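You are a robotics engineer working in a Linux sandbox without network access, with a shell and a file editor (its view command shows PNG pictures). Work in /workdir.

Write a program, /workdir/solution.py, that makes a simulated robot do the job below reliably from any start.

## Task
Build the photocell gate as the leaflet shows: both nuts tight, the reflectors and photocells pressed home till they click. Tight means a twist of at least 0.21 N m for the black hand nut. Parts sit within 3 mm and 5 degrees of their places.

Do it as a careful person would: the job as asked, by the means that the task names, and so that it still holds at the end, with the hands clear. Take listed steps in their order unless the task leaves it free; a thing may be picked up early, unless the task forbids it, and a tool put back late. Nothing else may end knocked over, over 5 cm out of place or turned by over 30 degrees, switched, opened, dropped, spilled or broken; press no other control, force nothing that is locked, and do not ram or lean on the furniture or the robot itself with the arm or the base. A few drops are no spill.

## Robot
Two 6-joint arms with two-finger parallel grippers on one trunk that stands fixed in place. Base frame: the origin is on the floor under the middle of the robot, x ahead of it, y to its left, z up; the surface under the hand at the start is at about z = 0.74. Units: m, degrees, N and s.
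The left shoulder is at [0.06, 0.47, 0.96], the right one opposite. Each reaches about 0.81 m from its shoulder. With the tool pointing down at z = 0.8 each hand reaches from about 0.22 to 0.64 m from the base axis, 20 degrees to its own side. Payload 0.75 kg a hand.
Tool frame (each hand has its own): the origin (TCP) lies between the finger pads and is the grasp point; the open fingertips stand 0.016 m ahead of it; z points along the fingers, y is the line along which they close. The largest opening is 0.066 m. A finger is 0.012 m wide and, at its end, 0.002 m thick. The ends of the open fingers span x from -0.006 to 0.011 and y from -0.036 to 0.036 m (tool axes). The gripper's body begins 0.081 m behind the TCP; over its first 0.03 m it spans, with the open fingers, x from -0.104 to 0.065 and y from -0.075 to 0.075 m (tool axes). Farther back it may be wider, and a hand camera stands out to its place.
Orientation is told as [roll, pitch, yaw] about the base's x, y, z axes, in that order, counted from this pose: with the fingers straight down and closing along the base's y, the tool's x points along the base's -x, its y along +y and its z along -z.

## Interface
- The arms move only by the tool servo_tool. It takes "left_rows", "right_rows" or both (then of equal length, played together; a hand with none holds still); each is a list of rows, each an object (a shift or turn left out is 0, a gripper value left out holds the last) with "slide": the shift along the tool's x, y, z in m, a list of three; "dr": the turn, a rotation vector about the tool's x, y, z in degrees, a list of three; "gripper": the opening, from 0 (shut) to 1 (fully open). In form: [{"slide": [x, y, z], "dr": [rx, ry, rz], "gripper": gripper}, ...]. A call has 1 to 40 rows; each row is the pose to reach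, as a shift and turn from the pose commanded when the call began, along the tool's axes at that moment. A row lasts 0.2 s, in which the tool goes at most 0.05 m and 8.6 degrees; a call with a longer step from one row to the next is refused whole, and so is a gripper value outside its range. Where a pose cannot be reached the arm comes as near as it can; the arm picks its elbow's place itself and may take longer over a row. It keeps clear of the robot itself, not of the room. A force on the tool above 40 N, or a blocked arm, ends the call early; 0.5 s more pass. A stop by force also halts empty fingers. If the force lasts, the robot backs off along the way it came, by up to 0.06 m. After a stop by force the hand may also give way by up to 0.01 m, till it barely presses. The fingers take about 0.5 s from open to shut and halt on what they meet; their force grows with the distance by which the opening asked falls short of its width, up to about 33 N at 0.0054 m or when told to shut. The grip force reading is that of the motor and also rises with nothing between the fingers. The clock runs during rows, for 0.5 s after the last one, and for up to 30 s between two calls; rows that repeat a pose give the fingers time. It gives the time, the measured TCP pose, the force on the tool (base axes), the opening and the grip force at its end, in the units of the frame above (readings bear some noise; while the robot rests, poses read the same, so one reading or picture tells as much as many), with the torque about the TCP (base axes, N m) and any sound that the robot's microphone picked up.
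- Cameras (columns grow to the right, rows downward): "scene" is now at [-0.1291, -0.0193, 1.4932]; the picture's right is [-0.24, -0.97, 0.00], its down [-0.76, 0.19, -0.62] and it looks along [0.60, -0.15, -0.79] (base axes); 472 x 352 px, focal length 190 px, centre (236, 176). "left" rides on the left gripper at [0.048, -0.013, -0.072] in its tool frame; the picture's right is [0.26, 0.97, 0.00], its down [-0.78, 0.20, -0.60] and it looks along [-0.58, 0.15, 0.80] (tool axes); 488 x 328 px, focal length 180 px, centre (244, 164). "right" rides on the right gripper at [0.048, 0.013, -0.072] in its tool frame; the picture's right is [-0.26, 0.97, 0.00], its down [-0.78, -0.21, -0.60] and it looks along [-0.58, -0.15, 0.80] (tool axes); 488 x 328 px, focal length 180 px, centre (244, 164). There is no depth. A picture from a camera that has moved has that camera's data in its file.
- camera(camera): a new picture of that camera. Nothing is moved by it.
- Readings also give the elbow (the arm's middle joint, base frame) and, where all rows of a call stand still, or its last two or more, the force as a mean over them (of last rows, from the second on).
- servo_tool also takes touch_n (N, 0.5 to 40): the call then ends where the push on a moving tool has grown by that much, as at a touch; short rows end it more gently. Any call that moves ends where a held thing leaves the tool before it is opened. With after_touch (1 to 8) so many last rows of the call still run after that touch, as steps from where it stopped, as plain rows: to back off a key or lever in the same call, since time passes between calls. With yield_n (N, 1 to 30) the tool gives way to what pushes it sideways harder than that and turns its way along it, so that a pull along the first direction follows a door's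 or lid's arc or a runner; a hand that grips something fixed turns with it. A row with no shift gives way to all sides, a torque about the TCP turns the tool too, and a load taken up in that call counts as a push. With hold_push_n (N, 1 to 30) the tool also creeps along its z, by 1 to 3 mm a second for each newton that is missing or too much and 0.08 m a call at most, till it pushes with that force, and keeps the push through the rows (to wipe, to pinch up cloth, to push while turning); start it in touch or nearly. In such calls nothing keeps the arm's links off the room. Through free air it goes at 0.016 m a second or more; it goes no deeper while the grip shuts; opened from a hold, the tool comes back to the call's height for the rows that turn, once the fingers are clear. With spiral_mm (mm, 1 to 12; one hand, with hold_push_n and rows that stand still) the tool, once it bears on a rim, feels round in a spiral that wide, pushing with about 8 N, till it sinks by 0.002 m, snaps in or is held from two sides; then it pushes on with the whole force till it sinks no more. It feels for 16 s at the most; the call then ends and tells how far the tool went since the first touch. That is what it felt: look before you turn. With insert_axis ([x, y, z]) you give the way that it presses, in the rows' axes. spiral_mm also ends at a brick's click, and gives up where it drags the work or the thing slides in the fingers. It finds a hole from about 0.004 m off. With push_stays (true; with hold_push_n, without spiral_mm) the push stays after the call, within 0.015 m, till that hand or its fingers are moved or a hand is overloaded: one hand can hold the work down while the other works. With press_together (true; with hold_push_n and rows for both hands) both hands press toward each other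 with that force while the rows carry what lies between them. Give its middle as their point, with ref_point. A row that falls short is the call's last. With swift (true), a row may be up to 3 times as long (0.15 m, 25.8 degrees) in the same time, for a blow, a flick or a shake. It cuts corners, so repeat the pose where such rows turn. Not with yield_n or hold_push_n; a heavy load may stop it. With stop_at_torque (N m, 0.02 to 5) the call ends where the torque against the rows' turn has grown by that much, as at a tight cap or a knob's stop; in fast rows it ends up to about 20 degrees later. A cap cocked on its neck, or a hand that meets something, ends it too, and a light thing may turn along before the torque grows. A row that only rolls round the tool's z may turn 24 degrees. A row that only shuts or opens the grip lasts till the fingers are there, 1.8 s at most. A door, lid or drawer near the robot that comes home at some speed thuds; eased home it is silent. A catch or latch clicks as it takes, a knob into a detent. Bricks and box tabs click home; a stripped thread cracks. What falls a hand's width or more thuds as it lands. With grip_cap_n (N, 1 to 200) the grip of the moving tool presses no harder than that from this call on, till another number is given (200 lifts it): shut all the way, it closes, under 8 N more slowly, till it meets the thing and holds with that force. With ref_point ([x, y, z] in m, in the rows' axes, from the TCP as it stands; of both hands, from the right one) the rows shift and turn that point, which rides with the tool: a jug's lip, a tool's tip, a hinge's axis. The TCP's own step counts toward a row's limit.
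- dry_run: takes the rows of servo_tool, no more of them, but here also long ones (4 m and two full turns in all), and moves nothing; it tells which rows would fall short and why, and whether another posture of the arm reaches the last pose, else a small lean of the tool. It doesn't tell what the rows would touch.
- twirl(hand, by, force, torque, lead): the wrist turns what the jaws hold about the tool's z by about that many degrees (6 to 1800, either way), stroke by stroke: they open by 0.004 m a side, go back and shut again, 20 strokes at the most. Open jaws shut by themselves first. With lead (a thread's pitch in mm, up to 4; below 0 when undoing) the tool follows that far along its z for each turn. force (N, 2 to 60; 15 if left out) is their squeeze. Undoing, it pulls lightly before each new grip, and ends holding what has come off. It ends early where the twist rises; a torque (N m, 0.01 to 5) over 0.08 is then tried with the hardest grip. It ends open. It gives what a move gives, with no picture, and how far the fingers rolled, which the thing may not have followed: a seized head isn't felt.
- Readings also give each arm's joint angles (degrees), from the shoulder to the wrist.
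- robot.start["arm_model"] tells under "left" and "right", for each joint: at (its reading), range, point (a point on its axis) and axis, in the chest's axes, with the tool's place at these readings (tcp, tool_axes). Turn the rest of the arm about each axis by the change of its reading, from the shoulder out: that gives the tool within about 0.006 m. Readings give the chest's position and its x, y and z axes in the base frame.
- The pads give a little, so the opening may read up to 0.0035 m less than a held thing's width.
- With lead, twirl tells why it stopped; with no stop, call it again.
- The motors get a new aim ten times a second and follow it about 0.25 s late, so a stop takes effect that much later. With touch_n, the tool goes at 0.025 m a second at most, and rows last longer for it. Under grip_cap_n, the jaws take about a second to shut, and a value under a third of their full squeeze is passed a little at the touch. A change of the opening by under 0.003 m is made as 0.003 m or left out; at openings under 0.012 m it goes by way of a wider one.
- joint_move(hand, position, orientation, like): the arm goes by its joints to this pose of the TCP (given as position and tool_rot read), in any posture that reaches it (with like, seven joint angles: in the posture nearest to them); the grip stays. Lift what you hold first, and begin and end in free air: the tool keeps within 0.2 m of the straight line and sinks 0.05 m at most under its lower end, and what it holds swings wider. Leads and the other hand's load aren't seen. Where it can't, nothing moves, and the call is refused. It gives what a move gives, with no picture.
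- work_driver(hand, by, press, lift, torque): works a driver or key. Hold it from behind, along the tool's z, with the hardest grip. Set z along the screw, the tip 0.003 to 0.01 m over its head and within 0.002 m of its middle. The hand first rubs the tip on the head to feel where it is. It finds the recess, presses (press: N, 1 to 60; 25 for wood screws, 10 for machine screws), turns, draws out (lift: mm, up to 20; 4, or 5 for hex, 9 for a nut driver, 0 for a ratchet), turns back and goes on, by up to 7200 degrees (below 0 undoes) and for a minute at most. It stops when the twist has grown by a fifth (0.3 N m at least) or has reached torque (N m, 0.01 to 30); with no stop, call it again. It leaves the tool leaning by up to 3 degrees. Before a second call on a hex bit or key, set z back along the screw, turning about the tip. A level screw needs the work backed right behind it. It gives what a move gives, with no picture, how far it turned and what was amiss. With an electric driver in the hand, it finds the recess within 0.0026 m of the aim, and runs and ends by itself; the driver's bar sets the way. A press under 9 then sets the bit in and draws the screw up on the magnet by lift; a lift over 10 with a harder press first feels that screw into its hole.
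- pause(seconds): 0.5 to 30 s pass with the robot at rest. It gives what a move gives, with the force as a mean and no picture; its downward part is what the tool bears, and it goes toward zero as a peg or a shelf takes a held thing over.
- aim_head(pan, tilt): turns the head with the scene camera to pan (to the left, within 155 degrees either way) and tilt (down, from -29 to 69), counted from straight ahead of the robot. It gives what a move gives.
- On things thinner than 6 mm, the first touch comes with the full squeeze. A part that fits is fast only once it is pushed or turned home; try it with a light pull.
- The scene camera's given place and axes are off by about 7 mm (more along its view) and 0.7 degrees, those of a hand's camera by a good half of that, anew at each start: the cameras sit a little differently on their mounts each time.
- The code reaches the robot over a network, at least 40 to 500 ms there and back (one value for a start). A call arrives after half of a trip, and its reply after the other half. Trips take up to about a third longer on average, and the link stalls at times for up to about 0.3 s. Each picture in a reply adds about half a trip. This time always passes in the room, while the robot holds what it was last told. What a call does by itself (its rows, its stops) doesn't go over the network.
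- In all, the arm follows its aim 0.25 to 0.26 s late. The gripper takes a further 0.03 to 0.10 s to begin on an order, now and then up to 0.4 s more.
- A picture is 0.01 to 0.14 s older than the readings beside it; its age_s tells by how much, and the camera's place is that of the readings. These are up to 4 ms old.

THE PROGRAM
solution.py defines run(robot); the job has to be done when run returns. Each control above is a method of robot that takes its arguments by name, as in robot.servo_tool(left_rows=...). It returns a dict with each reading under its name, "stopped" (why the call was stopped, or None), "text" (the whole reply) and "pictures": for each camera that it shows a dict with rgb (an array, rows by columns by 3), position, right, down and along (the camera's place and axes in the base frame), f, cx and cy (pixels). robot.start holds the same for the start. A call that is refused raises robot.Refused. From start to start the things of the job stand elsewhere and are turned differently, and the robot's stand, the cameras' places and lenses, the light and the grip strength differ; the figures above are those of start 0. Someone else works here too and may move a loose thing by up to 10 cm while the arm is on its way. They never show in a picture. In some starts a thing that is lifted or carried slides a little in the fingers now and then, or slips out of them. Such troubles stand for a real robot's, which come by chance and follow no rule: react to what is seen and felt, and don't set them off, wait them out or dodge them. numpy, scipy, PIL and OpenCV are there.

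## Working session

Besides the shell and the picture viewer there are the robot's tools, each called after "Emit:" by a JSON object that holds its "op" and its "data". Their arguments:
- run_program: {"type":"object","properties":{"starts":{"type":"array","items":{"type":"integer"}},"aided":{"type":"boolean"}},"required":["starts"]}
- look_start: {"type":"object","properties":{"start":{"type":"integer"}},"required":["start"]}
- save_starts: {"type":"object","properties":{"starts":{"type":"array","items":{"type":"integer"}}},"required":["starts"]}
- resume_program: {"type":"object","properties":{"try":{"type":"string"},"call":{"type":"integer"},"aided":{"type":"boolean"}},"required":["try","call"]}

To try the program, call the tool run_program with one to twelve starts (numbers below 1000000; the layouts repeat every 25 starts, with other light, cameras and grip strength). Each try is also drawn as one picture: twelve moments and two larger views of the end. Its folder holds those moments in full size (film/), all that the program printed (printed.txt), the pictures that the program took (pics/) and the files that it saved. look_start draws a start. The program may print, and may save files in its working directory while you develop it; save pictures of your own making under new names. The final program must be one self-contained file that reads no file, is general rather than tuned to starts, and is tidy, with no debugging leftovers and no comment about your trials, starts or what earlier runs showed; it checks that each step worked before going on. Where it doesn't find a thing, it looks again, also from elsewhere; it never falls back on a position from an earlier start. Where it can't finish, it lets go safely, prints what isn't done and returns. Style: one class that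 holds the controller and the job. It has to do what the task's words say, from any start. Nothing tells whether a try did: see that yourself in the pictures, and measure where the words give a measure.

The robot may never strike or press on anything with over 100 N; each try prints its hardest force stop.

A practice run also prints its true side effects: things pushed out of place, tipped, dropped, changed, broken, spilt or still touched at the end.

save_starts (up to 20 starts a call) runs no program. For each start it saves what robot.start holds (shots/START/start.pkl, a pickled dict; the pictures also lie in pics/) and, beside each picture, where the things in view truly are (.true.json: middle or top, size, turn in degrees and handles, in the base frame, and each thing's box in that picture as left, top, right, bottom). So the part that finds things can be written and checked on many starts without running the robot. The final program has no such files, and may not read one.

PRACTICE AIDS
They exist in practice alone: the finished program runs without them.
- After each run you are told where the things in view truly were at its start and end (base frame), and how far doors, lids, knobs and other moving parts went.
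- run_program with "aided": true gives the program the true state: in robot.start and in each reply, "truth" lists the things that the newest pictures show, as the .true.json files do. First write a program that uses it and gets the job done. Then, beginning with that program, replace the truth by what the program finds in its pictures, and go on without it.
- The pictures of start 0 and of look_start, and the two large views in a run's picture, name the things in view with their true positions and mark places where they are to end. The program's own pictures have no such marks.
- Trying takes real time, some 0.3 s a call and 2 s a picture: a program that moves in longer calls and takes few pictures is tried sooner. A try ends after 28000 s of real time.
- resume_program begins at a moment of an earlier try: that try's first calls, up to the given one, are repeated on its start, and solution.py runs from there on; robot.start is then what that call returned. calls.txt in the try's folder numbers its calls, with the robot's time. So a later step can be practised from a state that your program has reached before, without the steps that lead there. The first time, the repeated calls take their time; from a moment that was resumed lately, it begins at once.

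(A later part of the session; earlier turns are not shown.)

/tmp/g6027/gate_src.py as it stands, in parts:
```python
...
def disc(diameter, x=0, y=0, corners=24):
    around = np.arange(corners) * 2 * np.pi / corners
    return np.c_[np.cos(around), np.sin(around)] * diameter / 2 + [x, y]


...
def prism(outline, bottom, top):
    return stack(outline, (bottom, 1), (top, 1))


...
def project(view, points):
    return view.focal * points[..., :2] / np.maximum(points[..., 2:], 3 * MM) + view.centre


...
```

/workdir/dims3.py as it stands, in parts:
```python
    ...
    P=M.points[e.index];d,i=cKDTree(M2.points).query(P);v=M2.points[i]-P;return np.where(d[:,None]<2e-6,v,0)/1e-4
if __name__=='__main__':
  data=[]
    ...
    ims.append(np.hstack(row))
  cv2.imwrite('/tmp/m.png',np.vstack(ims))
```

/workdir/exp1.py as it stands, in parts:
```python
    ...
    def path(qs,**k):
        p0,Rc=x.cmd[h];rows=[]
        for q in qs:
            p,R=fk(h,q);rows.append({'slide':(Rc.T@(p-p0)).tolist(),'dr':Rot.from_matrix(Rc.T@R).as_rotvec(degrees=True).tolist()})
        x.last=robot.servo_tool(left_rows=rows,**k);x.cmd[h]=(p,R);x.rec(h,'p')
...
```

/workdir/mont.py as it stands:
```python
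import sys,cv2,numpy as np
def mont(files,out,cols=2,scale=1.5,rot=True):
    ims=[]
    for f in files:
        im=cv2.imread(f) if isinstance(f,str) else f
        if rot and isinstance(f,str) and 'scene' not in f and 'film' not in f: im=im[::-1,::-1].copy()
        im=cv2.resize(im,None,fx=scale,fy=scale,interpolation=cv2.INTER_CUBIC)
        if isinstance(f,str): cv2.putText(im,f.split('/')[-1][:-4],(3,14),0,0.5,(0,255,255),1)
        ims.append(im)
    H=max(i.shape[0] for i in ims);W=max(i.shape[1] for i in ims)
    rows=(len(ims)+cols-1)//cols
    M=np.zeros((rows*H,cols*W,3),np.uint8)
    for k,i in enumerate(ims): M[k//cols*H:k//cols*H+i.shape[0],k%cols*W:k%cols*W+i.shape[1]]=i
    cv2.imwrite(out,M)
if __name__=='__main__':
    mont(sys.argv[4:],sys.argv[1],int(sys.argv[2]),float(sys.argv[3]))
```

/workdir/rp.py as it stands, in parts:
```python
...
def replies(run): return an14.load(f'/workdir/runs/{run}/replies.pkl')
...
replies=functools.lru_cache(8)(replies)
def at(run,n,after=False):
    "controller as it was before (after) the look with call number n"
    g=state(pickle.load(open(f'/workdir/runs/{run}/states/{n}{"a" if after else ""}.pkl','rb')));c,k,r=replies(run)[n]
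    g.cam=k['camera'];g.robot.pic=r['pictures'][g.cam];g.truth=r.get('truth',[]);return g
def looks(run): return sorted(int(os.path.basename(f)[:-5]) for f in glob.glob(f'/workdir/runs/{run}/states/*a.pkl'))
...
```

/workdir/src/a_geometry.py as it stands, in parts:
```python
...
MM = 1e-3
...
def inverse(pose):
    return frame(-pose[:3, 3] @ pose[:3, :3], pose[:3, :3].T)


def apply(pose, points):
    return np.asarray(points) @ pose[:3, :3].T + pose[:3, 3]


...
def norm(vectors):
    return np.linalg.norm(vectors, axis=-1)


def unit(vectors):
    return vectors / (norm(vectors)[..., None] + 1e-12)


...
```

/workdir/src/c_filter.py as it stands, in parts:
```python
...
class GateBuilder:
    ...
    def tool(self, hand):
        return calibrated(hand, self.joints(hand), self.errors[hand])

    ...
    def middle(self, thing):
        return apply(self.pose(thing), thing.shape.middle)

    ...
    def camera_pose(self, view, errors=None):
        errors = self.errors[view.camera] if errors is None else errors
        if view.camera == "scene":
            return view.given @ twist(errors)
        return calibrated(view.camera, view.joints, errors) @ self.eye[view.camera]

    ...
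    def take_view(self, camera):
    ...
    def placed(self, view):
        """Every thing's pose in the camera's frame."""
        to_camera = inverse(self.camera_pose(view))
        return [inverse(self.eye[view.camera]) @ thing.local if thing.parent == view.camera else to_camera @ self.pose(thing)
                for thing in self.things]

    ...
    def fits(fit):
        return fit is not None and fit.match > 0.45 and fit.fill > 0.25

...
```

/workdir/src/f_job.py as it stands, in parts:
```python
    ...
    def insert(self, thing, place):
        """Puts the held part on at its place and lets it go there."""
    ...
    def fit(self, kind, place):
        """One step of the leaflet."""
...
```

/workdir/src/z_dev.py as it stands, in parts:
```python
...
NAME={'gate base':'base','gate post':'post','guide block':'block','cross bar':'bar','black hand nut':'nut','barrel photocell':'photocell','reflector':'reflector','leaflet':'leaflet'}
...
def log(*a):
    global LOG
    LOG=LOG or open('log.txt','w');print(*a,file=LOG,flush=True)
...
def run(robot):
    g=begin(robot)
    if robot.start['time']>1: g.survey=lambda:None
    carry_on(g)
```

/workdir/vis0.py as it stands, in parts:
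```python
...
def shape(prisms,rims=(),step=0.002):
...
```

```bash
cd /workdir; head -30 /tmp/mem.txt | awk '{print $1,$2,$3}' | tr '\n' ';'; for s in 15 5 9; do echo == $s; grep -v "settle\|bear\|checkpoint" runs/025_start$s/log.txt | cut -c1-260 | head -48; done
```

```text
18:06:23 299 0.00;18:06:43 300 0.00;18:07:03 732 0.00;18:07:23 1173 0.31;18:07:43 1246 0.46;18:08:03 1239 0.66;18:08:23 1226 1.39;18:08:43 1244 1.30;18:09:03 1251 1.00;18:09:23 1095 0.86;18:09:43 1082 0.69;18:10:03 1060 0.78;18:10:23 1067 0.93;18:10:43 1074 1.09;18:11:03 1072 0.91;18:11:23 986 1.01;18:11:43 875 0.88;18:12:03 850 0.84;18:12:23 856 0.60;18:12:43 862 0.58;18:13:03 864 0.41;18:13:23 789 0.51;18:13:43 691 0.43;18:14:03 667 0.38;18:14:23 672 0.50;18:14:43 674 0.43;18:15:03 677 0.30;18:15:23 673 0.22;18:15:43 569 0.15;18:16:03 578 0.11;== 15
[27 59s] survey [] bas(340,105,741 y93 t0)t3 pos(572,237,745 y89 t0)t3 pos(572,288,745 y90 t0)t3 bar(540,11,740 y94 t0)t3 ref(453,-47,740 y-0 t0)t3 ref(679,-380,740 y-0 t0)t3 ref(614,-22,740 y0 t0)t3 nut(485,-392,740 y0 t0)t2 nut(496,-106,740 y0 t0)t3 blo(497,
[29 66s] SHOW reflector
[31 70s] SHOW reflector
[33 74s] SHOW reflector [{'name': 'reflector', 'centre': [0.445, -0.04, 0.747], 'size': [0.03, 0.03, 0.014], 'yaw': 143.0, 'tilt': 0, 'foot_top_z': [0.74, 0.754]}]
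[35 78s] SHOW reflector [{'name': 'reflector', 'centre': [0.445, -0.04, 0.747], 'size': [0.03, 0.03, 0.014], 'yaw': 143.0, 'tilt': 0, 'foot_top_z': [0.74, 0.754]}]
[35 78s] pick left nut (496,-105,757 y-1 t180) lean 55
[43 92s]   holds 27.7 in hand off [-1.1  0.1 -0.7 -0.7 -1.6  0.4] 0.94 0.93
[51 111s]   put at (388,357,756 y71 t90) now (389,357,756 y178 t90) 0.88 0.97
[51 111s] pick left nut (389,357,756 y178 t90) lean 0
[59 124s]   holds 26.9 in hand off [-1.2 -0.3 -0.  -0.  -1.   0.2] 0.65 0.95
[66 135s]   put at (388,357,756 y161 t90) now (388,358,756 y165 t90) 0.80 0.97
[66 135s] pick left nut (388,358,756 y165 t90) lean 0
[75 148s]   SLID nut [-1.6 -0.3 -0.2  0.  -1.1  0.2] 1 0.67 0.95
[75 148s]   holds 27.2 in hand off [-0.8 -0.3  1.   0.  -1.2  0.2] 0.67 0.95
[82 160s]   put at (388,357,756 y161 t90) now (388,358,756 y163 t90) 0.80 0.97
[82 160s] pick left nut (388,358,756 y163 t90) lean 0
[92 174s]   holds 27.2 in hand off [-2.1 -0.3  1.3 -0.1 -1.6 -0.1] 0.66 0.95
[99 186s]   put at (388,357,756 y161 t90) now (388,358,756 y165 t90) 0.79 0.97
[99 186s] pick left nut (388,358,756 y165 t90) lean 0
[109 200s]   SLID nut [-1.5 -0.2  0.1  0.1 -1.1  0.3] 1 0.67 0.95
[109 200s]   holds 27.2 in hand off [-2.1 -0.2  1.6  0.1 -1.4  0.3] 0.67 0.95
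[116 211s]   put at (388,357,756 y161 t90) now (389,358,756 y166 t90) 0.77 0.97
[118 215s] SHOW nut
[120 218s] SHOW nut
[122 222s] SHOW nut [{'name': 'black hand nut', 'centre': [0.368, 0.366, 0.754], 'size': [0.03, 0.03, 0.017], 'yaw': 72.0, 'tilt': 90, 'foot_top_z': [0.734, 0.774]}]
[124 224s] SHOW nut [{'name': 'black hand nut', 'centre': [0.368, 0.366, 0.754], 'size': [0.03, 0.03, 0.017], 'yaw': 72.0, 'tilt': 90, 'foot_top_z': [0.734, 0.774]}]
== 5
[27 69s] survey [] bas(484,18,741 y85 t0)t3 pos(558,239,745 y90 t0)t3 pos(559,291,745 y89 t0)t3 bar(373,266,740 y153 t0)t3 blo(333,-31,740 y131 t0)t3 blo(546,390,740 y38 t0)t3 ref(388,-235,740 y0 t0)t3 ref(508,-218,740 y-0 t0)t3 ref(571,-92,740 y-0 t0)t3 nut(2
[27 69s] pick left block (333,-31,740 y131 t0) lean 30
SETBACK the block is not where it was
[29 80s] pick left block (333,-31,740 y131 t0) lean 30
SETBACK the block is not where it was
[31 89s] pick left block (333,-31,740 y131 t0) lean 30
SETBACK the block is not where it was
[33 97s] search []
[33 97s] searched [] bas(484,18,741 y85 t0)t3 pos(558,239,745 y90 t0)t3 pos(559,291,745 y89 t0)t3 bar(373,266,740 y153 t0)t3 blo(546,390,740 y38 t0)t3 ref(388,-235,740 y0 t0)t3 ref(508,-218,740 y-0 t0)t3 ref(571,-92,740 y-0 t0)t3 nut(285,-264,740 y0 t0)t3 nut(
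[33 97s] pick left block (392,3,740 y132 t0) lean 0
[43 116s]   SLID block [-1.8 -0.1  0.8  0.3 -0.7  0.1] 1 0.84 0.88
[43 116s]   holds 27.0 in hand off [-1.8 -0.1  0.4  0.3 -0.9  0.1] 0.84 0.88
[43 116s] GOT block True
[50 131s]   put at (320,80,740 y124 t0) now (319,80,740 y124 t0) 0.86 0.83
== 9
[27 57s] survey [] bas(479,62,741 y87 t0)t3 pos(552,245,746 y90 t0)t3 pos(552,298,746 y90 t0)t3 bar(580,58,740 y94 t0)t3 blo(416,300,740 y119 t0)t3 blo(234,57,740 y44 t0)t3 ref(312,-333,740 y-0 t0)t2 ref(354,101,740 y-0 t0)t3 ref(373,-121,740 y-0 t0)t3 pho(435
[27 57s] tow base (479,62,741 y87 t0) 24.2 ('left', '(361,340,741 y112 t0)', ['block'])
[27 57s] pick left block (416,300,740 y119 t0) lean 0
[38 73s]   holds 26.9 in hand off [ 0.2  0.  -0.   0.5 -0.3 -0.6] 0.81 0.89
[45 86s]   put at (500,460,740 y179 t0) now (500,460,740 y179 t0) 0.88 0.98
[45 86s] tow base (479,62,741 y87 t0) 24.1 ('left', '(361,340,741 y112 t0)', [])
[71 124s] pick left post (552,245,746 y90 t0) lean 35
[79 139s]   holds 14.0 in hand off [-1.  -0.4 -0.9 -0.9  0.1 -0.8] 0.75 0.59
[87 158s]   put at (229,132,765 y96 t90) now (227,132,748 y97 t90) 0.88 0.98
[87 158s] search ['post']
[94 174s] searched [] bas(362,344,740 y110 t0)t3 pos(553,298,745 y90 t0)t3 bar(581,58,740 y94 t0)t3 blo(501,460,740 y179 t0)t3 blo(235,57,740 y44 t0)t3 ref(313,-333,740 y-0 t0)t2 ref(355,101,740 y0 t0)t3 ref(374,-121,740 y0 t0)t3 pho(436,-129,740 y0 t0)t3 nut(
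[94 174s] pick left post (553,298,745 y90 t0) lean 30
[104 191s]   holds 14.0 in hand off [-0.6 -0.1  1.4  0.2  0.   0.4] 0.73 0.64
[111 209s]   put at (637,521,751 y-121 t90) now (636,521,748 y75 t90) 0.56 0.74
[111 209s] search ['post']
[123 241s] searched [] bas(362,343,741 y110 t0)t3 bar(581,58,740 y94 t0)t3 blo(501,460,740 y179 t0)t3 blo(235,57,740 y44 t0)t3 ref(313,-333,740 y-0 t0)t2 ref(355,101,740 y0 t0)t3 ref(374,-121,740 y0 t0)t3 pho(436,-129,740 y1 t0)t3 nut(351,-23,740 y-0 t0)t3 nut
[124 243s] pick left post (342,145,748 y-84 t90) lean 10
[134 268s]   SLID post [-1.2  0.9  1.1 -2.7 -0.5  0.3] 1 0.84 0.67
[134 268s]   holds 14.0 in hand off [-1.5  0.9  1.9 -2.7 -0.7  0.3] 0.84 0.67
[138 278s]   SLID post [ 0. -0. -0.  0.  0.  0.] 2 0.51 0.01
  [140] servo_tool: left hand out of reach, approached as far as the arm can: row 1 (row 1: the arm can't take that pose from this posture; short by 0.0 m and 4.0 degrees) | heard: thud
[143 290s]   put at (440,100,740 y-14 t0) now (438,89,740 y-13 t0) 0.48 0.49
[143 290s] pick left post (438,89,740 y-13 t0) lean 0
SETBACK the post is not where it was
[147 303s] search ['post']
[149 306s] searched [] bas(363,344,741 y110 t0)t3 bar(582,59,740 y94 t0)t3 blo(501,460,740 y179 t0)t3 blo(236,57,740 y45 t0)t3 ref(314,-333,740 y-0 t0)t2 ref(356,102,740 y0 t0)t2 ref(375,-121,740 y0 t0)t3 pho(437,-128,740 y0 t0)t3 nut(344,-29,740 y0 t0)t1 nut(
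[150 308s] pick left post (635,519,748 y-31 t90) lean 15
[159 324s]   holds 14.0 in hand off [-1.8  0.   0.   1.1 -0.7  0.5] 0.80 0.79
[163 334s]   SLID post [-0.  0. -0.  0.  0.  0.] 2 0.82 0.04
[168 347s]   put at (440,520,740 y-143 t0) now (441,519,741 y-146 t0) 0.76 0.38
[168 347s] pick left post (441,519,741 y-146 t0) lean 0
[177 370s]   holds 14.0 in hand off [-0.2  0.2  0.2  0.5  0.2 -0.3] 0.82 0.58
[182 381s]   lined up [0. 0.] post est [-108.1    0.1  113.8] z-axis [-0.2 -0. ] yaw -0.3 fit 0.76 0.77 0.66 TRUE [-107.8    2.   116. ] tilt 1 yaw 0
[186 386s]   feel_in True sunk 8.7
[189 390s]   press_home True sunk 25.7
[193 396s]   accept? post est [-108.7   -0.7   81.9] z-axis [-0.7  0. ] yaw -0.3 fit 0.72 0.82 0.85 TRUE [-108.5    0.1   85. ] tilt 0 yaw 0
[193 396s] DONE post -108
[194 397s] pick left post (432,66,748 y-28 t90) lean 0
SETBACK the post is not where it was
[196 404s] search ['post']
[198 408s] searched [] bas(363,344,741 y110 t0)t3 bar(582,58,740 y94 t0)t3 blo(502,460,740 y179 t0)t3 blo(236,58,740 y45 t0)t3 ref(314,-332,740 y-0 t0)t3 ref(356,102,740 y1 t0)t3 ref(375,-121,740 y0 t0)t3 pho(437,-128,740 y1 t0)t3 nut(345,-28,740 y0 t0)t3 nut(
[199 410s] pick left post (460,-6,748 y152 t90) lean 30
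[207 422s]   SLID post [-1.1  0.1  1.2  1.4 -1.  -0.8] 1 0.67 0.45
[207 422s]   holds 14.0 in hand off [-1.4  0.1 -0.2  1.4 -1.2 -0.8] 0.67 0.45
[214 439s]   put at (500,380,740 y-162 t0) now (499,379,741 y-168 t0) 0.77 0.59
[214 439s] pick left post (499,379,741 y-168 t0) lean 0
[222 456s]   holds 14.0 in hand off [-1.1  0.4 -0.4  0.5  0.3 -0.2] 0.81 0.53
[227 464s]   lined up [0. 0.] post est [108.   -0.6 112.8] z-axis [ 0.3 -0. ] yaw 0.5 fit 0.90 0.86 0.64 TRUE [107.6   0.2 118. ] tilt 1 yaw 0
```

```bash
cd /workdir && for s in 13 16; do echo == $s; grep -v "settle\|bear\|checkpoint\|SLID\|holds" runs/025_start$s/log.txt | sed 's/bas(.*t[0-9] \([a-z]*([^)]*)t[-0-9]* [a-z]*([^)]*)t[-0-9]*\)$/... \1/' | cut -c1-200 | awk 'NR>6' | head -42; done; grep -h "SHOW" runs/025_start10/log.txt | cut -c1-250
```

```text
== 13
[89 152s]   put at (320,-20,740 y-0 t0) now (320,-20,740 y-0 t0) 0.88 0.99
[89 152s] pick left reflector (320,-20,740 y-0 t0) lean 0
[99 174s] GOT reflector True
[103 184s] search ['reflector']
[108 193s] searched [] ... pho(622,-152,740 y1 t0)t3 ref(458,113,740 y-0 t0)t1
[108 193s] after drop [('reflector', [0.451, 0.107, 0.755], 82), ('reflector', [0.361, -0.251, 0.747], 0)]
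[108 193s] pick left reflector (458,113,740 y-0 t0) lean 0
SETBACK the reflector is not where it was
[110 199s] search ['reflector']
[112 202s] searched [] ... pho(622,-152,740 y1 t0)t3 ref(445,115,755 y68 t90)t1
[112 202s] pick left reflector (445,115,755 y68 t90) lean 0
SETBACK the reflector is not where it was
[116 209s] search ['reflector']
[118 213s] searched [] ... pho(622,-152,740 y1 t0)t3 ref(445,115,755 y67 t90)t1
[118 213s] pick left reflector (445,115,755 y67 t90) lean 0
[133 234s]   put at (435,105,755 y46 t90) now (432,108,755 y45 t90) 0.54 0.76
[133 234s] pick left reflector (432,108,755 y45 t90) lean 0
[148 255s]   put at (435,105,755 y46 t90) now (435,106,755 y46 t90) 0.43 0.84
SETBACK no reflector can be got hold of
[148 255s] search ['reflector']
[150 258s] searched [] ... pho(623,-153,740 y0 t0)t3 ref(435,107,755 y46 t90)t1
[150 258s] pick left reflector (435,107,755 y46 t90) lean 0
[165 279s]   put at (435,105,755 y46 t90) now (435,105,755 y46 t90) 0.42 0.82
SETBACK no reflector can be got hold of
[165 279s] GOT reflector False
[165 279s] search ['reflector']
[167 283s] searched [] ... pho(623,-153,740 y0 t0)t3 ref(434,107,755 y46 t90)t1
[167 283s] pick left block (300,238,740 y55 t0) lean 0
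[176 297s] GOT block True
[180 309s] search ['block']
[182 314s] searched [] ... ref(434,107,755 y44 t90)t3 blo(506,487,740 y45 t0)t1
[182 314s] after drop [('guide block', [0.504, 0.482, 0.755], 0), ('guide block', [0.568, 0.392, 0.755], 0)]
[182 314s] pick left block (569,397,740 y64 t0) lean 0
[190 326s] GOT block True
[197 338s]   put at (600,440,740 y-3 t0) now (599,441,740 y-3 t0) 0.85 0.96
[197 338s] pick right nut (646,-54,740 y0 t0) lean 45
[214 379s]   put at (320,-20,740 y105 t0) now (323,-17,740 y103 t0) 0.83 0.97
[214 379s] pick left nut (323,-17,740 y103 t0) lean 0
[224 401s] GOT nut True
[228 410s] search ['nut']
[230 413s] searched [] ... blo(506,488,741 y45 t0)t1 nut(269,-16,740 y0 t0)t1
[230 413s] after drop [('black hand nut', [0.268, -0.018, 0.748], 180), ('black hand nut', [0.495, -0.219, 0.748], 0)]
== 16
[58 117s]   put at (500,400,740 y-9 t0) now (502,401,740 y-10 t0) 0.91 0.98
[58 117s] tow base (452,-14,741 y84 t0) 21.4 ('left', '(367,335,741 y104 t0)', [])
[89 166s] pick left reflector (322,34,740 y-0 t0) lean 0
[100 185s] GOT reflector True
  [103] servo_tool: heard: thud
[104 196s] search ['reflector']
[106 198s] searched [] ... pho(666,-272,740 y-0 t0)t3 ref(259,42,740 y-0 t0)t1
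[106 198s] after drop [('reflector', [0.26, 0.042, 0.747], 0), ('reflector', [0.495, -0.205, 0.747], 0), ('reflector', [0.389, -0.267, 0.747], 0)]
[106 198s] pick left reflector (259,42,740 y-0 t0) lean 0
[114 212s] GOT reflector True
[121 225s]   put at (320,40,740 y-89 t0) now (319,39,740 y-89 t0) 0.94 0.99
[121 225s] pick left block (502,401,740 y-9 t0) lean 0
[129 240s] GOT block True
[133 257s] search ['block']
[135 262s] searched [] ... ref(319,39,740 y-90 t0)t3 blo(403,136,755 y24 t90)t1
[135 262s] after drop [('guide block', [0.543, 0.452, 0.755], 0), ('guide block', [0.409, 0.117, 0.754], 90)]
[135 262s] pick right block (403,136,755 y24 t90) lean 45
[153 307s]   put at (472,71,780 y144 t90) now (472,71,780 y-38 t90) 0.96 0.99
[153 307s] pick left block (472,71,780 y-38 t90) lean 0
[170 346s]   put at (450,49,780 y133 t90) now (448,48,780 y53 t90) 0.90 0.88
[170 346s] pick left block (448,48,780 y53 t90) lean 0
[186 370s]   put at (450,49,780 y133 t90) now (449,50,780 y62 t90) 0.91 0.89
[186 370s] pick left block (449,50,780 y62 t90) lean 0
[202 394s]   put at (450,49,780 y133 t90) now (449,51,780 y37 t90) 0.91 0.90
[202 394s] pick left block (449,51,780 y37 t90) lean 0
[217 417s]   put at (450,49,780 y133 t90) now (447,51,780 y76 t90) 0.91 0.90
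[217 417s] pick left block (447,51,780 y76 t90) lean 0
[232 440s]   put at (450,49,780 y133 t90) now (448,50,780 y39 t90) 0.93 0.88
[232 440s] pick left block (448,50,780 y39 t90) lean 0
[248 463s]   put at (450,49,780 y133 t90) now (447,51,780 y56 t90) 0.89 0.91
[248 463s] pick left block (447,51,780 y56 t90) lean 0
[263 486s]   put at (450,49,780 y133 t90) now (447,51,780 y76 t90) 0.91 0.90
SETBACK no block can be got hold of
[263 486s] pick left block (447,51,780 y76 t90) lean 0
[278 509s]   put at (450,49,780 y133 t90) now (447,49,780 y64 t90) 0.93 0.89
[278 509s] pick left block (447,49,780 y64 t90) lean 0
[297 538s]   put at (450,49,780 y133 t90) now (448,51,780 y82 t90) 0.92 0.88
[297 538s] pick left block (448,51,780 y82 t90) lean 0
[314 564s]   put at (450,49,780 y133 t90) now (448,50,780 y97 t90) 0.91 0.87
[314 564s] pick left block (448,50,780 y97 t90) lean 0
[331 590s]   put at (450,49,780 y133 t90) now (447,51,780 y70 t90) 0.93 0.88
[331 590s] pick left block (447,51,780 y70 t90) lean 0
[60 139s] SHOW reflector
[62 143s] SHOW reflector
[64 146s] SHOW reflector [{'name': 'gate base', 'centre': [0.409, 0.305, 0.759], 'size': [0.27, 0.08, 0.038], 'yaw': -91.0, 'tilt': 0, 'foot_top_z': [0.74, 0.778]}, {'name': 'reflector', 'centre': [0.404, 0.321, 0.764], 'size': [0.03, 0.03, 0.014], '
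[66 149s] SHOW reflector [{'name': 'gate base', 'centre': [0.409, 0.305, 0.759], 'size': [0.27, 0.08, 0.038], 'yaw': -91.0, 'tilt': 0, 'foot_top_z': [0.74, 0.778]}, {'name': 'reflector', 'centre': [0.404, 0.321, 0.764], 'size': [0.03, 0.03, 0.014], '
[99 225s] SHOW nut
[101 229s] SHOW nut
[103 233s] SHOW nut [{'name': 'black hand nut', 'centre': [0.439, 0.266, 0.762], 'size': [0.03, 0.03, 0.017], 'yaw': -79.0, 'tilt': 0, 'foot_top_z': [0.754, 0.771]}]
[105 236s] SHOW nut [{'name': 'black hand nut', 'centre': [0.439, 0.266, 0.762], 'size': [0.03, 0.03, 0.017], 'yaw': -79.0, 'tilt': 0, 'foot_top_z': [0.754, 0.771]}]
[120 269s] SHOW block
[122 274s] SHOW block
[124 278s] SHOW block [{'name': 'guide block', 'centre': [0.335, 0.341, 0.754], 'size': [0.028, 0.08, 0.03], 'yaw': 118.0, 'tilt': 90, 'foot_top_z': [0.74, 0.768]}]
[126 280s] SHOW block [{'name': 'guide block', 'centre': [0.335, 0.341, 0.754], 'size': [0.028, 0.08, 0.03], 'yaw': 118.0, 'tilt': 90, 'foot_top_z': [0.74, 0.768]}]
[171 380s] SHOW reflector
[173 384s] SHOW reflector
[175 388s] SHOW reflector [{'name': 'reflector', 'centre': [0.387, 0.232, 0.761], 'size': [0.03, 0.03, 0.014], 'yaw': -29.0, 'tilt': 0, 'foot_top_z': [0.754, 0.768]}]
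[177 391s] SHOW reflector [{'name': 'reflector', 'centre': [0.387, 0.232, 0.761], 'size': [0.03, 0.03, 0.014], 'yaw': -29.0, 'tilt': 0, 'foot_top_z': [0.754, 0.768]}]
```

```bash
cd /workdir && export OMP_NUM_THREADS=1 OPENBLAS_NUM_THREADS=1 && sed -n '/230 413s/,$p' runs/025_start13/log.txt | grep -v "settle\|search" | cut -c1-200 | head -24; cat > /tmp/v1.py <<'E'
import sys;sys.path.insert(0,'/workdir')
from rp import *
def zoom(run,n,point,size=45,sc=4):
    c,k,r=replies(run)[n];p=r['pictures'][k['camera']];g=at(run,n,True);v=g.take_view(g.cam)
    q=apply(inverse(g.camera_pose(v)),np.array(point));u=project(v,q);s=max(size*1e-3*v.focal/q[2],8)
    M=np.array([[-2*s/256,0,u[0]+s],[0,-2*s/256,u[1]+s]])
    im=cv2.warpAffine(p['rgb'][...,::-1],M,(256,256),flags=cv2.INTER_CUBIC|cv2.WARP_INVERSE_MAP)
    im=(255*(im/255.)**.7).astype(np.uint8);cv2.putText(im,f'{run[-2:]} {n}',(3,14),0,.5,(0,255,255),1);return im
if __name__=='__main__':
    ims=[]
    r='025_start13'
    for n in [x for x in looks(r) if 214<=x<=238]: ims.append(zoom(r,n,(.269,-.016,.75) if n>226 else (.323,-.017,.75),30))
    for n in [x for x in looks(r) if 108<=x<=124]: ims.append(zoom(r,n,(.447,.113,.755),30))
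    r='025_start10'
    for n in (60,64,66): ims.append(zoom(r,n,(.404,.321,.764),50))
    for n in (99,105): ims.append(zoom(r,n,(.439,.266,.762),50))
    mont(ims,'/tmp/m.png',6,1)
E
python3 /tmp/v1.py
```

```text
[230 413s] after drop [('black hand nut', [0.268, -0.018, 0.748], 180), ('black hand nut', [0.495, -0.219, 0.748], 0)]
[230 413s] pick left nut (269,-16,740 y0 t0) lean 0
[238 424s]   SLID nut [ 1.2  0.1 -1.   1.1  0.8 -0.1] 1 0.53 0.95
[238 424s]   holds 29.3 in hand off [ 0.9  0.2 -1.9  1.1  0.4 -0.1] 0.53 0.95
[238 424s] GOT nut True
[245 438s]   put at (320,-20,740 y-17 t0) now (322,-20,740 y-16 t0) 0.59 0.97
[245 438s] pick left post (561,248,745 y90 t0) lean 0
[253 453s]   holds 14.0 in hand off [-1.5  0.1 -0.9  0.6  0.7  0.5] 0.87 0.84
[253 453s] GOT post True
[259 471s] after drop []
[259 471s] pick left post (562,300,745 y90 t0) lean 0
[267 483s]   holds 14.0 in hand off [ 0.   0.1 -0.8  0.3  0.5 -0.3] 0.92 0.88
[267 483s] GOT post True
[274 495s]   put at (500,140,740 y53 t0) now (500,140,740 y53 t0) 0.82 0.85
[274 495s] pick left photocell (340,80,740 y-10 t0) lean 0
[282 508s]   holds 16.4 in hand off [ 0.4  0.1  0.6  0.6 -0.  -0. ] 0.84 0.69
[282 508s] GOT photocell True
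[288 519s] after drop []
[288 519s] pick left reflector (434,106,755 y45 t90) lean 20
SETBACK the reflector is not where it was
[290 524s] pick left photocell (370,103,753 y61 t90) lean 5
[298 539s]   SLID photocell [ 0.5 -0.1 -0.4 -0.2 -4.6 -0.3] 1 0.71 0.88
[298 539s]   holds 16.6 in hand off [ 0.1 -0.1 -1.8 -0.2 -4.8 -0.3] 0.71 0.88
[305 555s]   put at (380,40,740 y-23 t0) now (382,39,740 y-24 t0) 0.88 0.50
```

View /tmp/m.png

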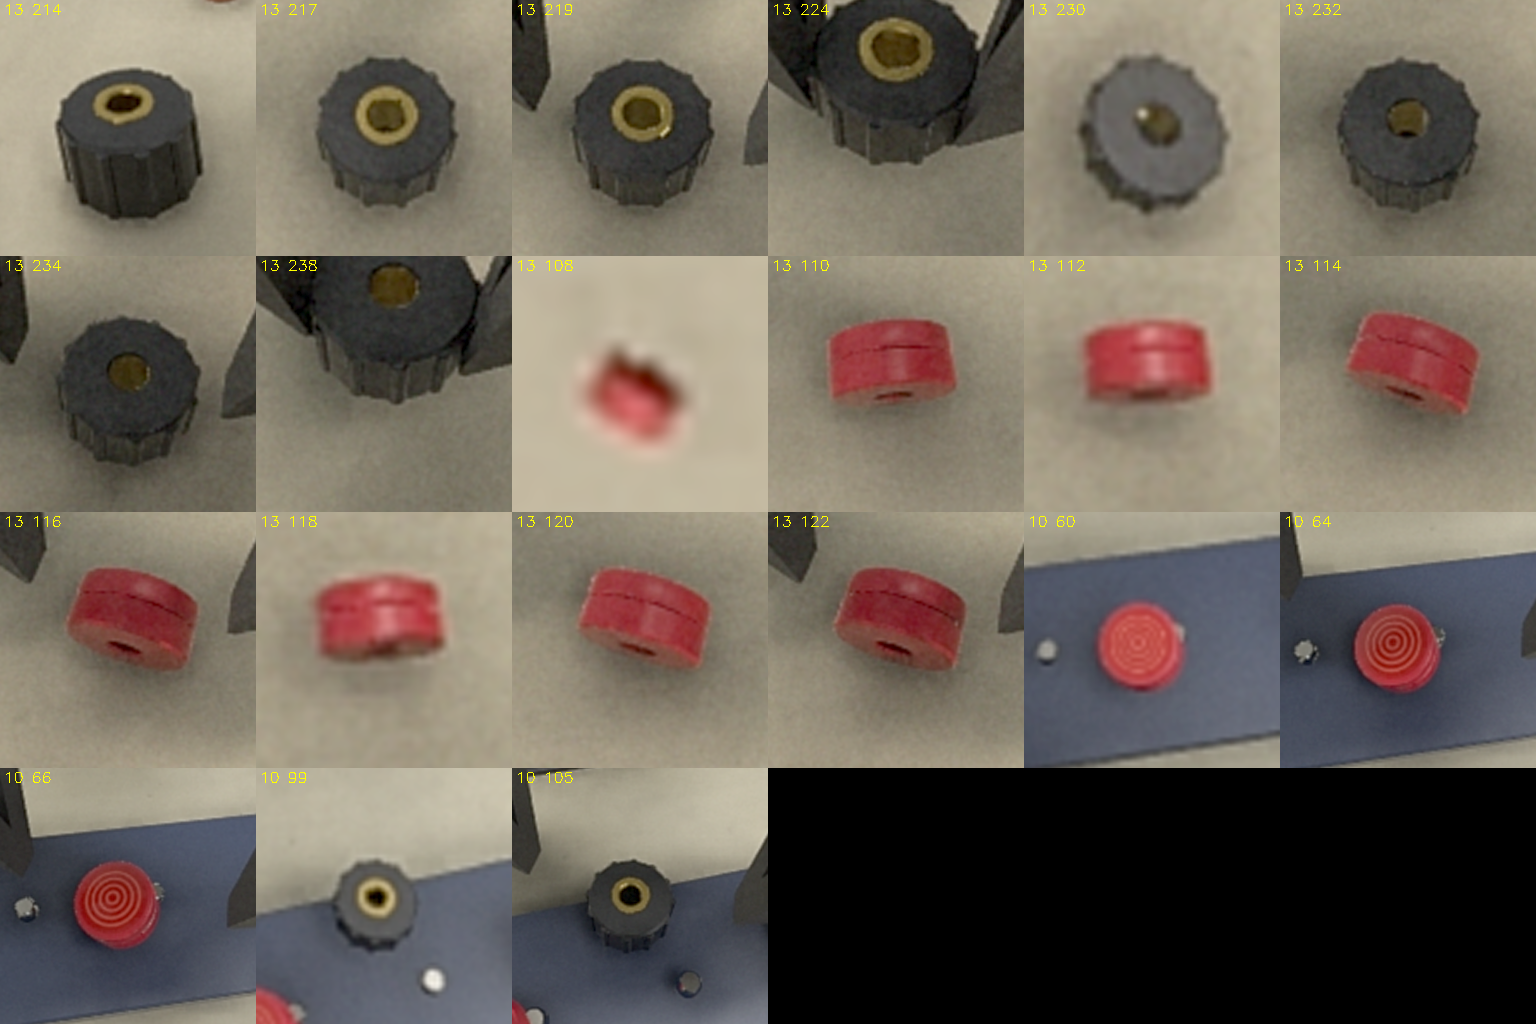

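```bash
cd /workdir && ls runs/025_start9/seen | sed -n '/011[0-9]\|012\|013\|014/p' | tr '\n' ' '; python3 - <<'E'
import glob
from mont import mont
f=[x for x in sorted(glob.glob('runs/025_start9/seen/*')) if 123<=int(x[-8:-4])<=146]
mont(f[:9],'/tmp/m.png',3,.56,rot=False)
E
```

```text
0012.jpg 0014.jpg 0111.jpg 0113.jpg 0115.jpg 0118.jpg 0120.jpg 0123.jpg 0128.jpg 0130.jpg 0134.jpg 0137.jpg 0138.jpg 0143.jpg 0147.jpg 0149.jpg 
```

View /tmp/m.png

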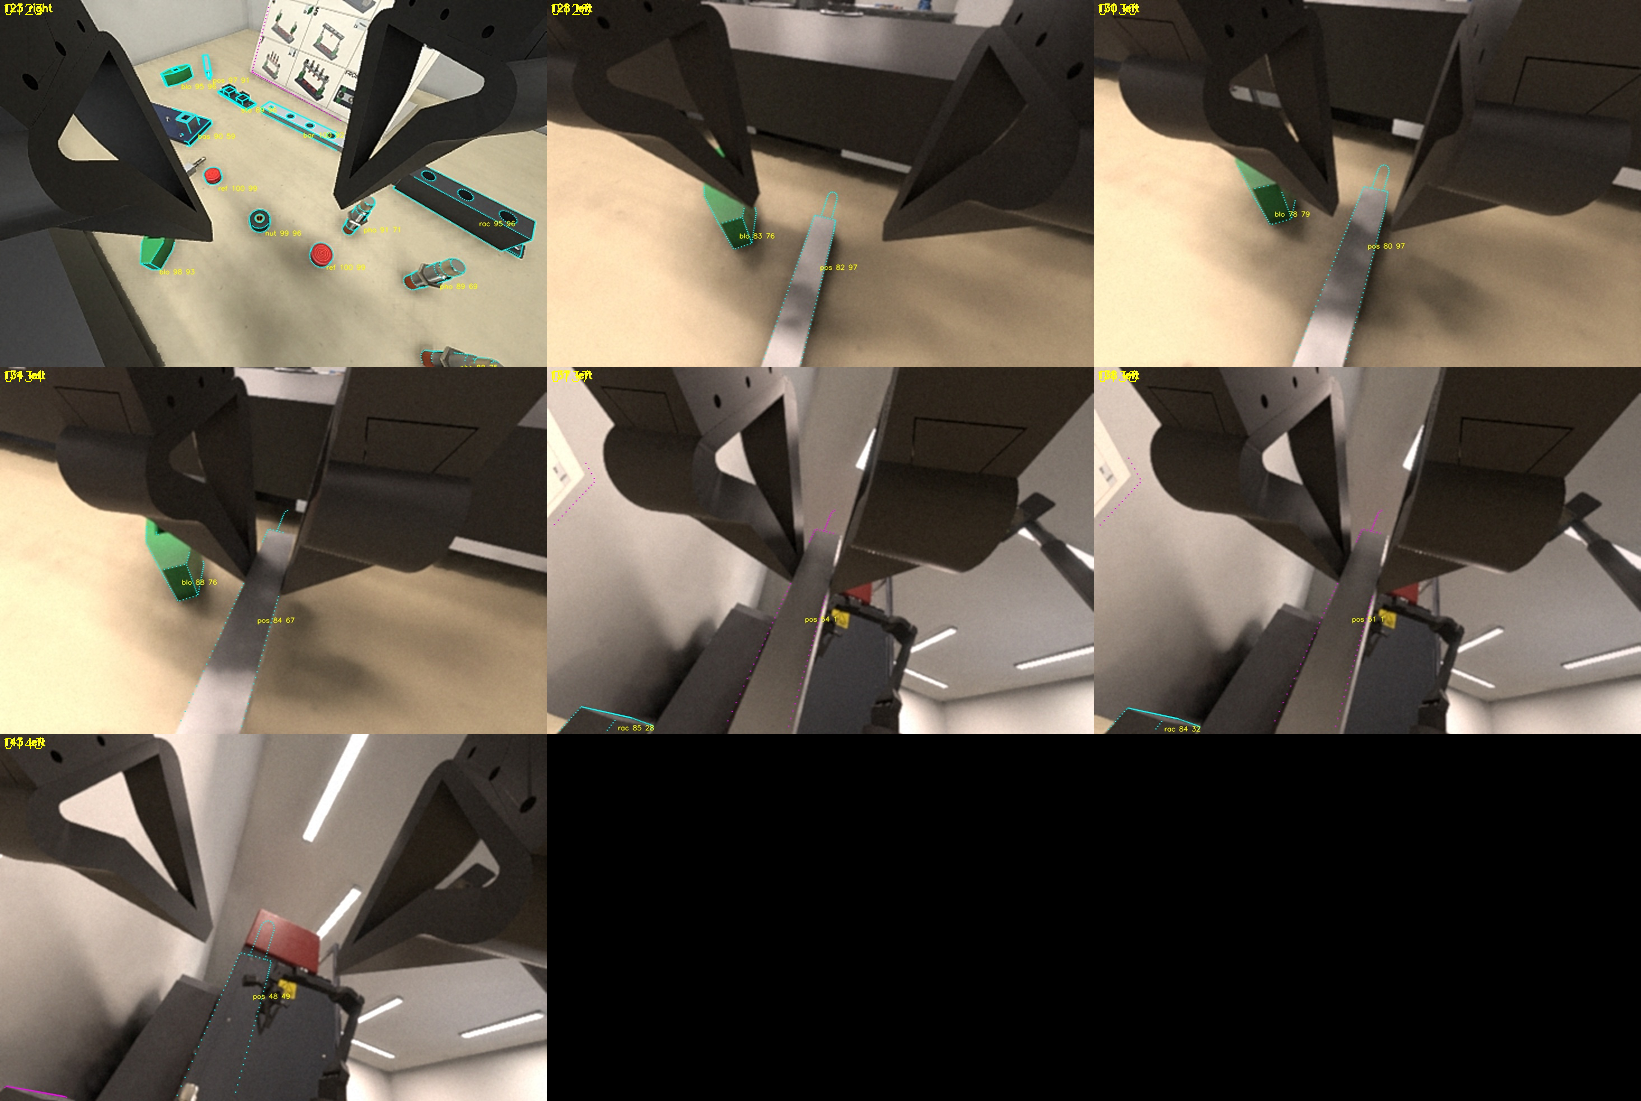

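```bash
cd /workdir && export OMP_NUM_THREADS=1 OPENBLAS_NUM_THREADS=1 && cat > /tmp/f1.py <<'E'
import sys;sys.path.insert(0,'/workdir')
from rp import *
import collections
out=collections.defaultdict(list)
for run in sys.argv[1:]:
    for n in looks(run):
        g=at(run,n,True)
        if g.cam=='scene': continue
        T=[t for t in g.things if t.kind in('nut','reflector') and t.parent is None and g.fits(t.fit) and norm(g.middle(t)-g.tool(g.cam)[:3,3])<.2]
        if not T: continue
        v=g.take_view(g.cam);poses=g.placed(v)
        for t in T:
            pose=poses[[x is t for x in g.things].index(True)];eye=inverse(pose)[:3,3]-t.shape.middle
            if abs(unit(eye)[2])<.3 or t.fit.share<.8: continue
            top=eye[2]>0;h=(16.5 if t.kind=='nut' else 14)*top
            def ring(d): 
                px=project(v,apply(pose,prism(disc(d),h,h)*MM))
                return np.median(cv2.remap(v.contrasts,px[None].astype(np.float32),None,cv2.INTER_LINEAR)[0],0)
            a,b=ring(11 if t.kind=='nut' else 3),ring(21)
            tr=[x for x in g.truth if NAME[x['name']]==t.kind and norm(np.array(x['centre'])-g.middle(t))<.03]
            if not tr: continue
            out[t.kind].append((run[-2:],n,round(norm(eye)*1e3),round(unit(eye)[2],2),tr[0]['tilt'],np.log((a[0]+.03)/(b[0]+.03)),(a[1]-a[2]-b[1]+b[2])/(a[0]+b[0]+.06)))
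    replies.cache_clear()
for k,L in out.items():
    A=np.array([x[2:] for x in L]);up=A[:,2]<20
    for lo,hi in ((0,150),(150,200),(200,300)):
        m=up&(A[:,0]>=lo)&(A[:,0]<hi)
        if m.any(): print(k,lo,m.sum(),'light',np.percentile(A[m,3],[0,5,50,95,100]),'yellow',np.percentile(A[m,4],[0,5,50,95,100]))
    for x in L:
        if x[4]>=20: print(k,x[:5],np.round(x[5:],2))
E
python3 /tmp/f1.py 023_start8 023_start14 023_start17 025_start13 025_start15 025_start16 023_start22 023_start12
```

```text
reflector 0 75 light [-0.26 -0.24 -0.11  0.01  0.06] yellow [-0.14 -0.09 -0.01  0.06  0.13]
reflector 150 6 light [-0.05 -0.05  0.01  0.04  0.04] yellow [-0.04 -0.03 -0.01  0.02  0.02]
reflector 200 5 light [-0.06 -0.05  0.01  0.06  0.06] yellow [0.02 0.02 0.04 0.06 0.07]
reflector ('13', 114, 135, np.float64(-0.34), 82) [-0.49  0.03]
reflector ('13', 120, 135, np.float64(-0.34), 82) [-0.39  0.1 ]
reflector ('13', 122, 111, np.float64(-0.41), 82) [-0.34  0.08]
reflector ('13', 135, 133, np.float64(-0.35), 82) [-0.29  0.09]
reflector ('13', 137, 111, np.float64(-0.42), 82) [-0.54 -0.09]
reflector ('13', 152, 135, np.float64(-0.34), 82) [-0.44  0.02]
reflector ('13', 154, 111, np.float64(-0.42), 82) [-0.61 -0.05]
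reflector ('13', 171, 245, np.float64(-0.87), 82) [-1.64 -0.74]
reflector ('13', 209, 231, np.float64(0.38), 82) [0.03 0.03]
reflector ('13', 214, 235, np.float64(0.38), 82) [-0.09  0.06]
nut 0 40 light [0.61 0.63 0.81 0.93 0.94] yellow [0.43 0.55 0.66 0.75 0.8 ]
nut 150 13 light [0.69 0.71 0.74 0.98 1.02] yellow [0.45 0.45 0.57 0.6  0.61]
nut 200 8 light [0.47 0.5  0.79 1.03 1.07] yellow [0.08 0.17 0.43 0.44 0.44]
nut ('13', 232, 141, np.float64(0.93), 180) [-0.1   0.09]
nut ('13', 234, 117, np.float64(0.89), 180) [-0.11  0.09]
nut ('15', 53, 136, np.float64(0.34), 90) [-0.1   0.01]
nut ('15', 55, 112, np.float64(0.43), 90) [-0.07 -0.  ]
nut ('15', 66, 136, np.float64(0.33), 90) [-0.07 -0.02]
nut ('15', 68, 135, np.float64(0.35), 90) [-0.09 -0.01]
nut ('15', 70, 110, np.float64(0.43), 90) [-0.  0.]
nut ('15', 82, 137, np.float64(0.33), 90) [-0.09 -0.01]
nut ('15', 84, 136, np.float64(0.35), 90) [-0.06  0.01]
nut ('15', 86, 111, np.float64(0.43), 90) [-0.   -0.01]
nut ('15', 99, 138, np.float64(0.34), 90) [-0.08 -0.01]
nut ('15', 101, 136, np.float64(0.35), 90) [-0.06 -0.01]
nut ('15', 103, 112, np.float64(0.42), 90) [-0.01 -0.02]
nut ('15', 116, 137, np.float64(0.33), 90) [-0.05 -0.01]
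nut ('15', 122, 143, np.float64(0.34), 90) [-0.09 -0.  ]
nut ('15', 124, 125, np.float64(0.37), 90) [-0.08 -0.01]
```

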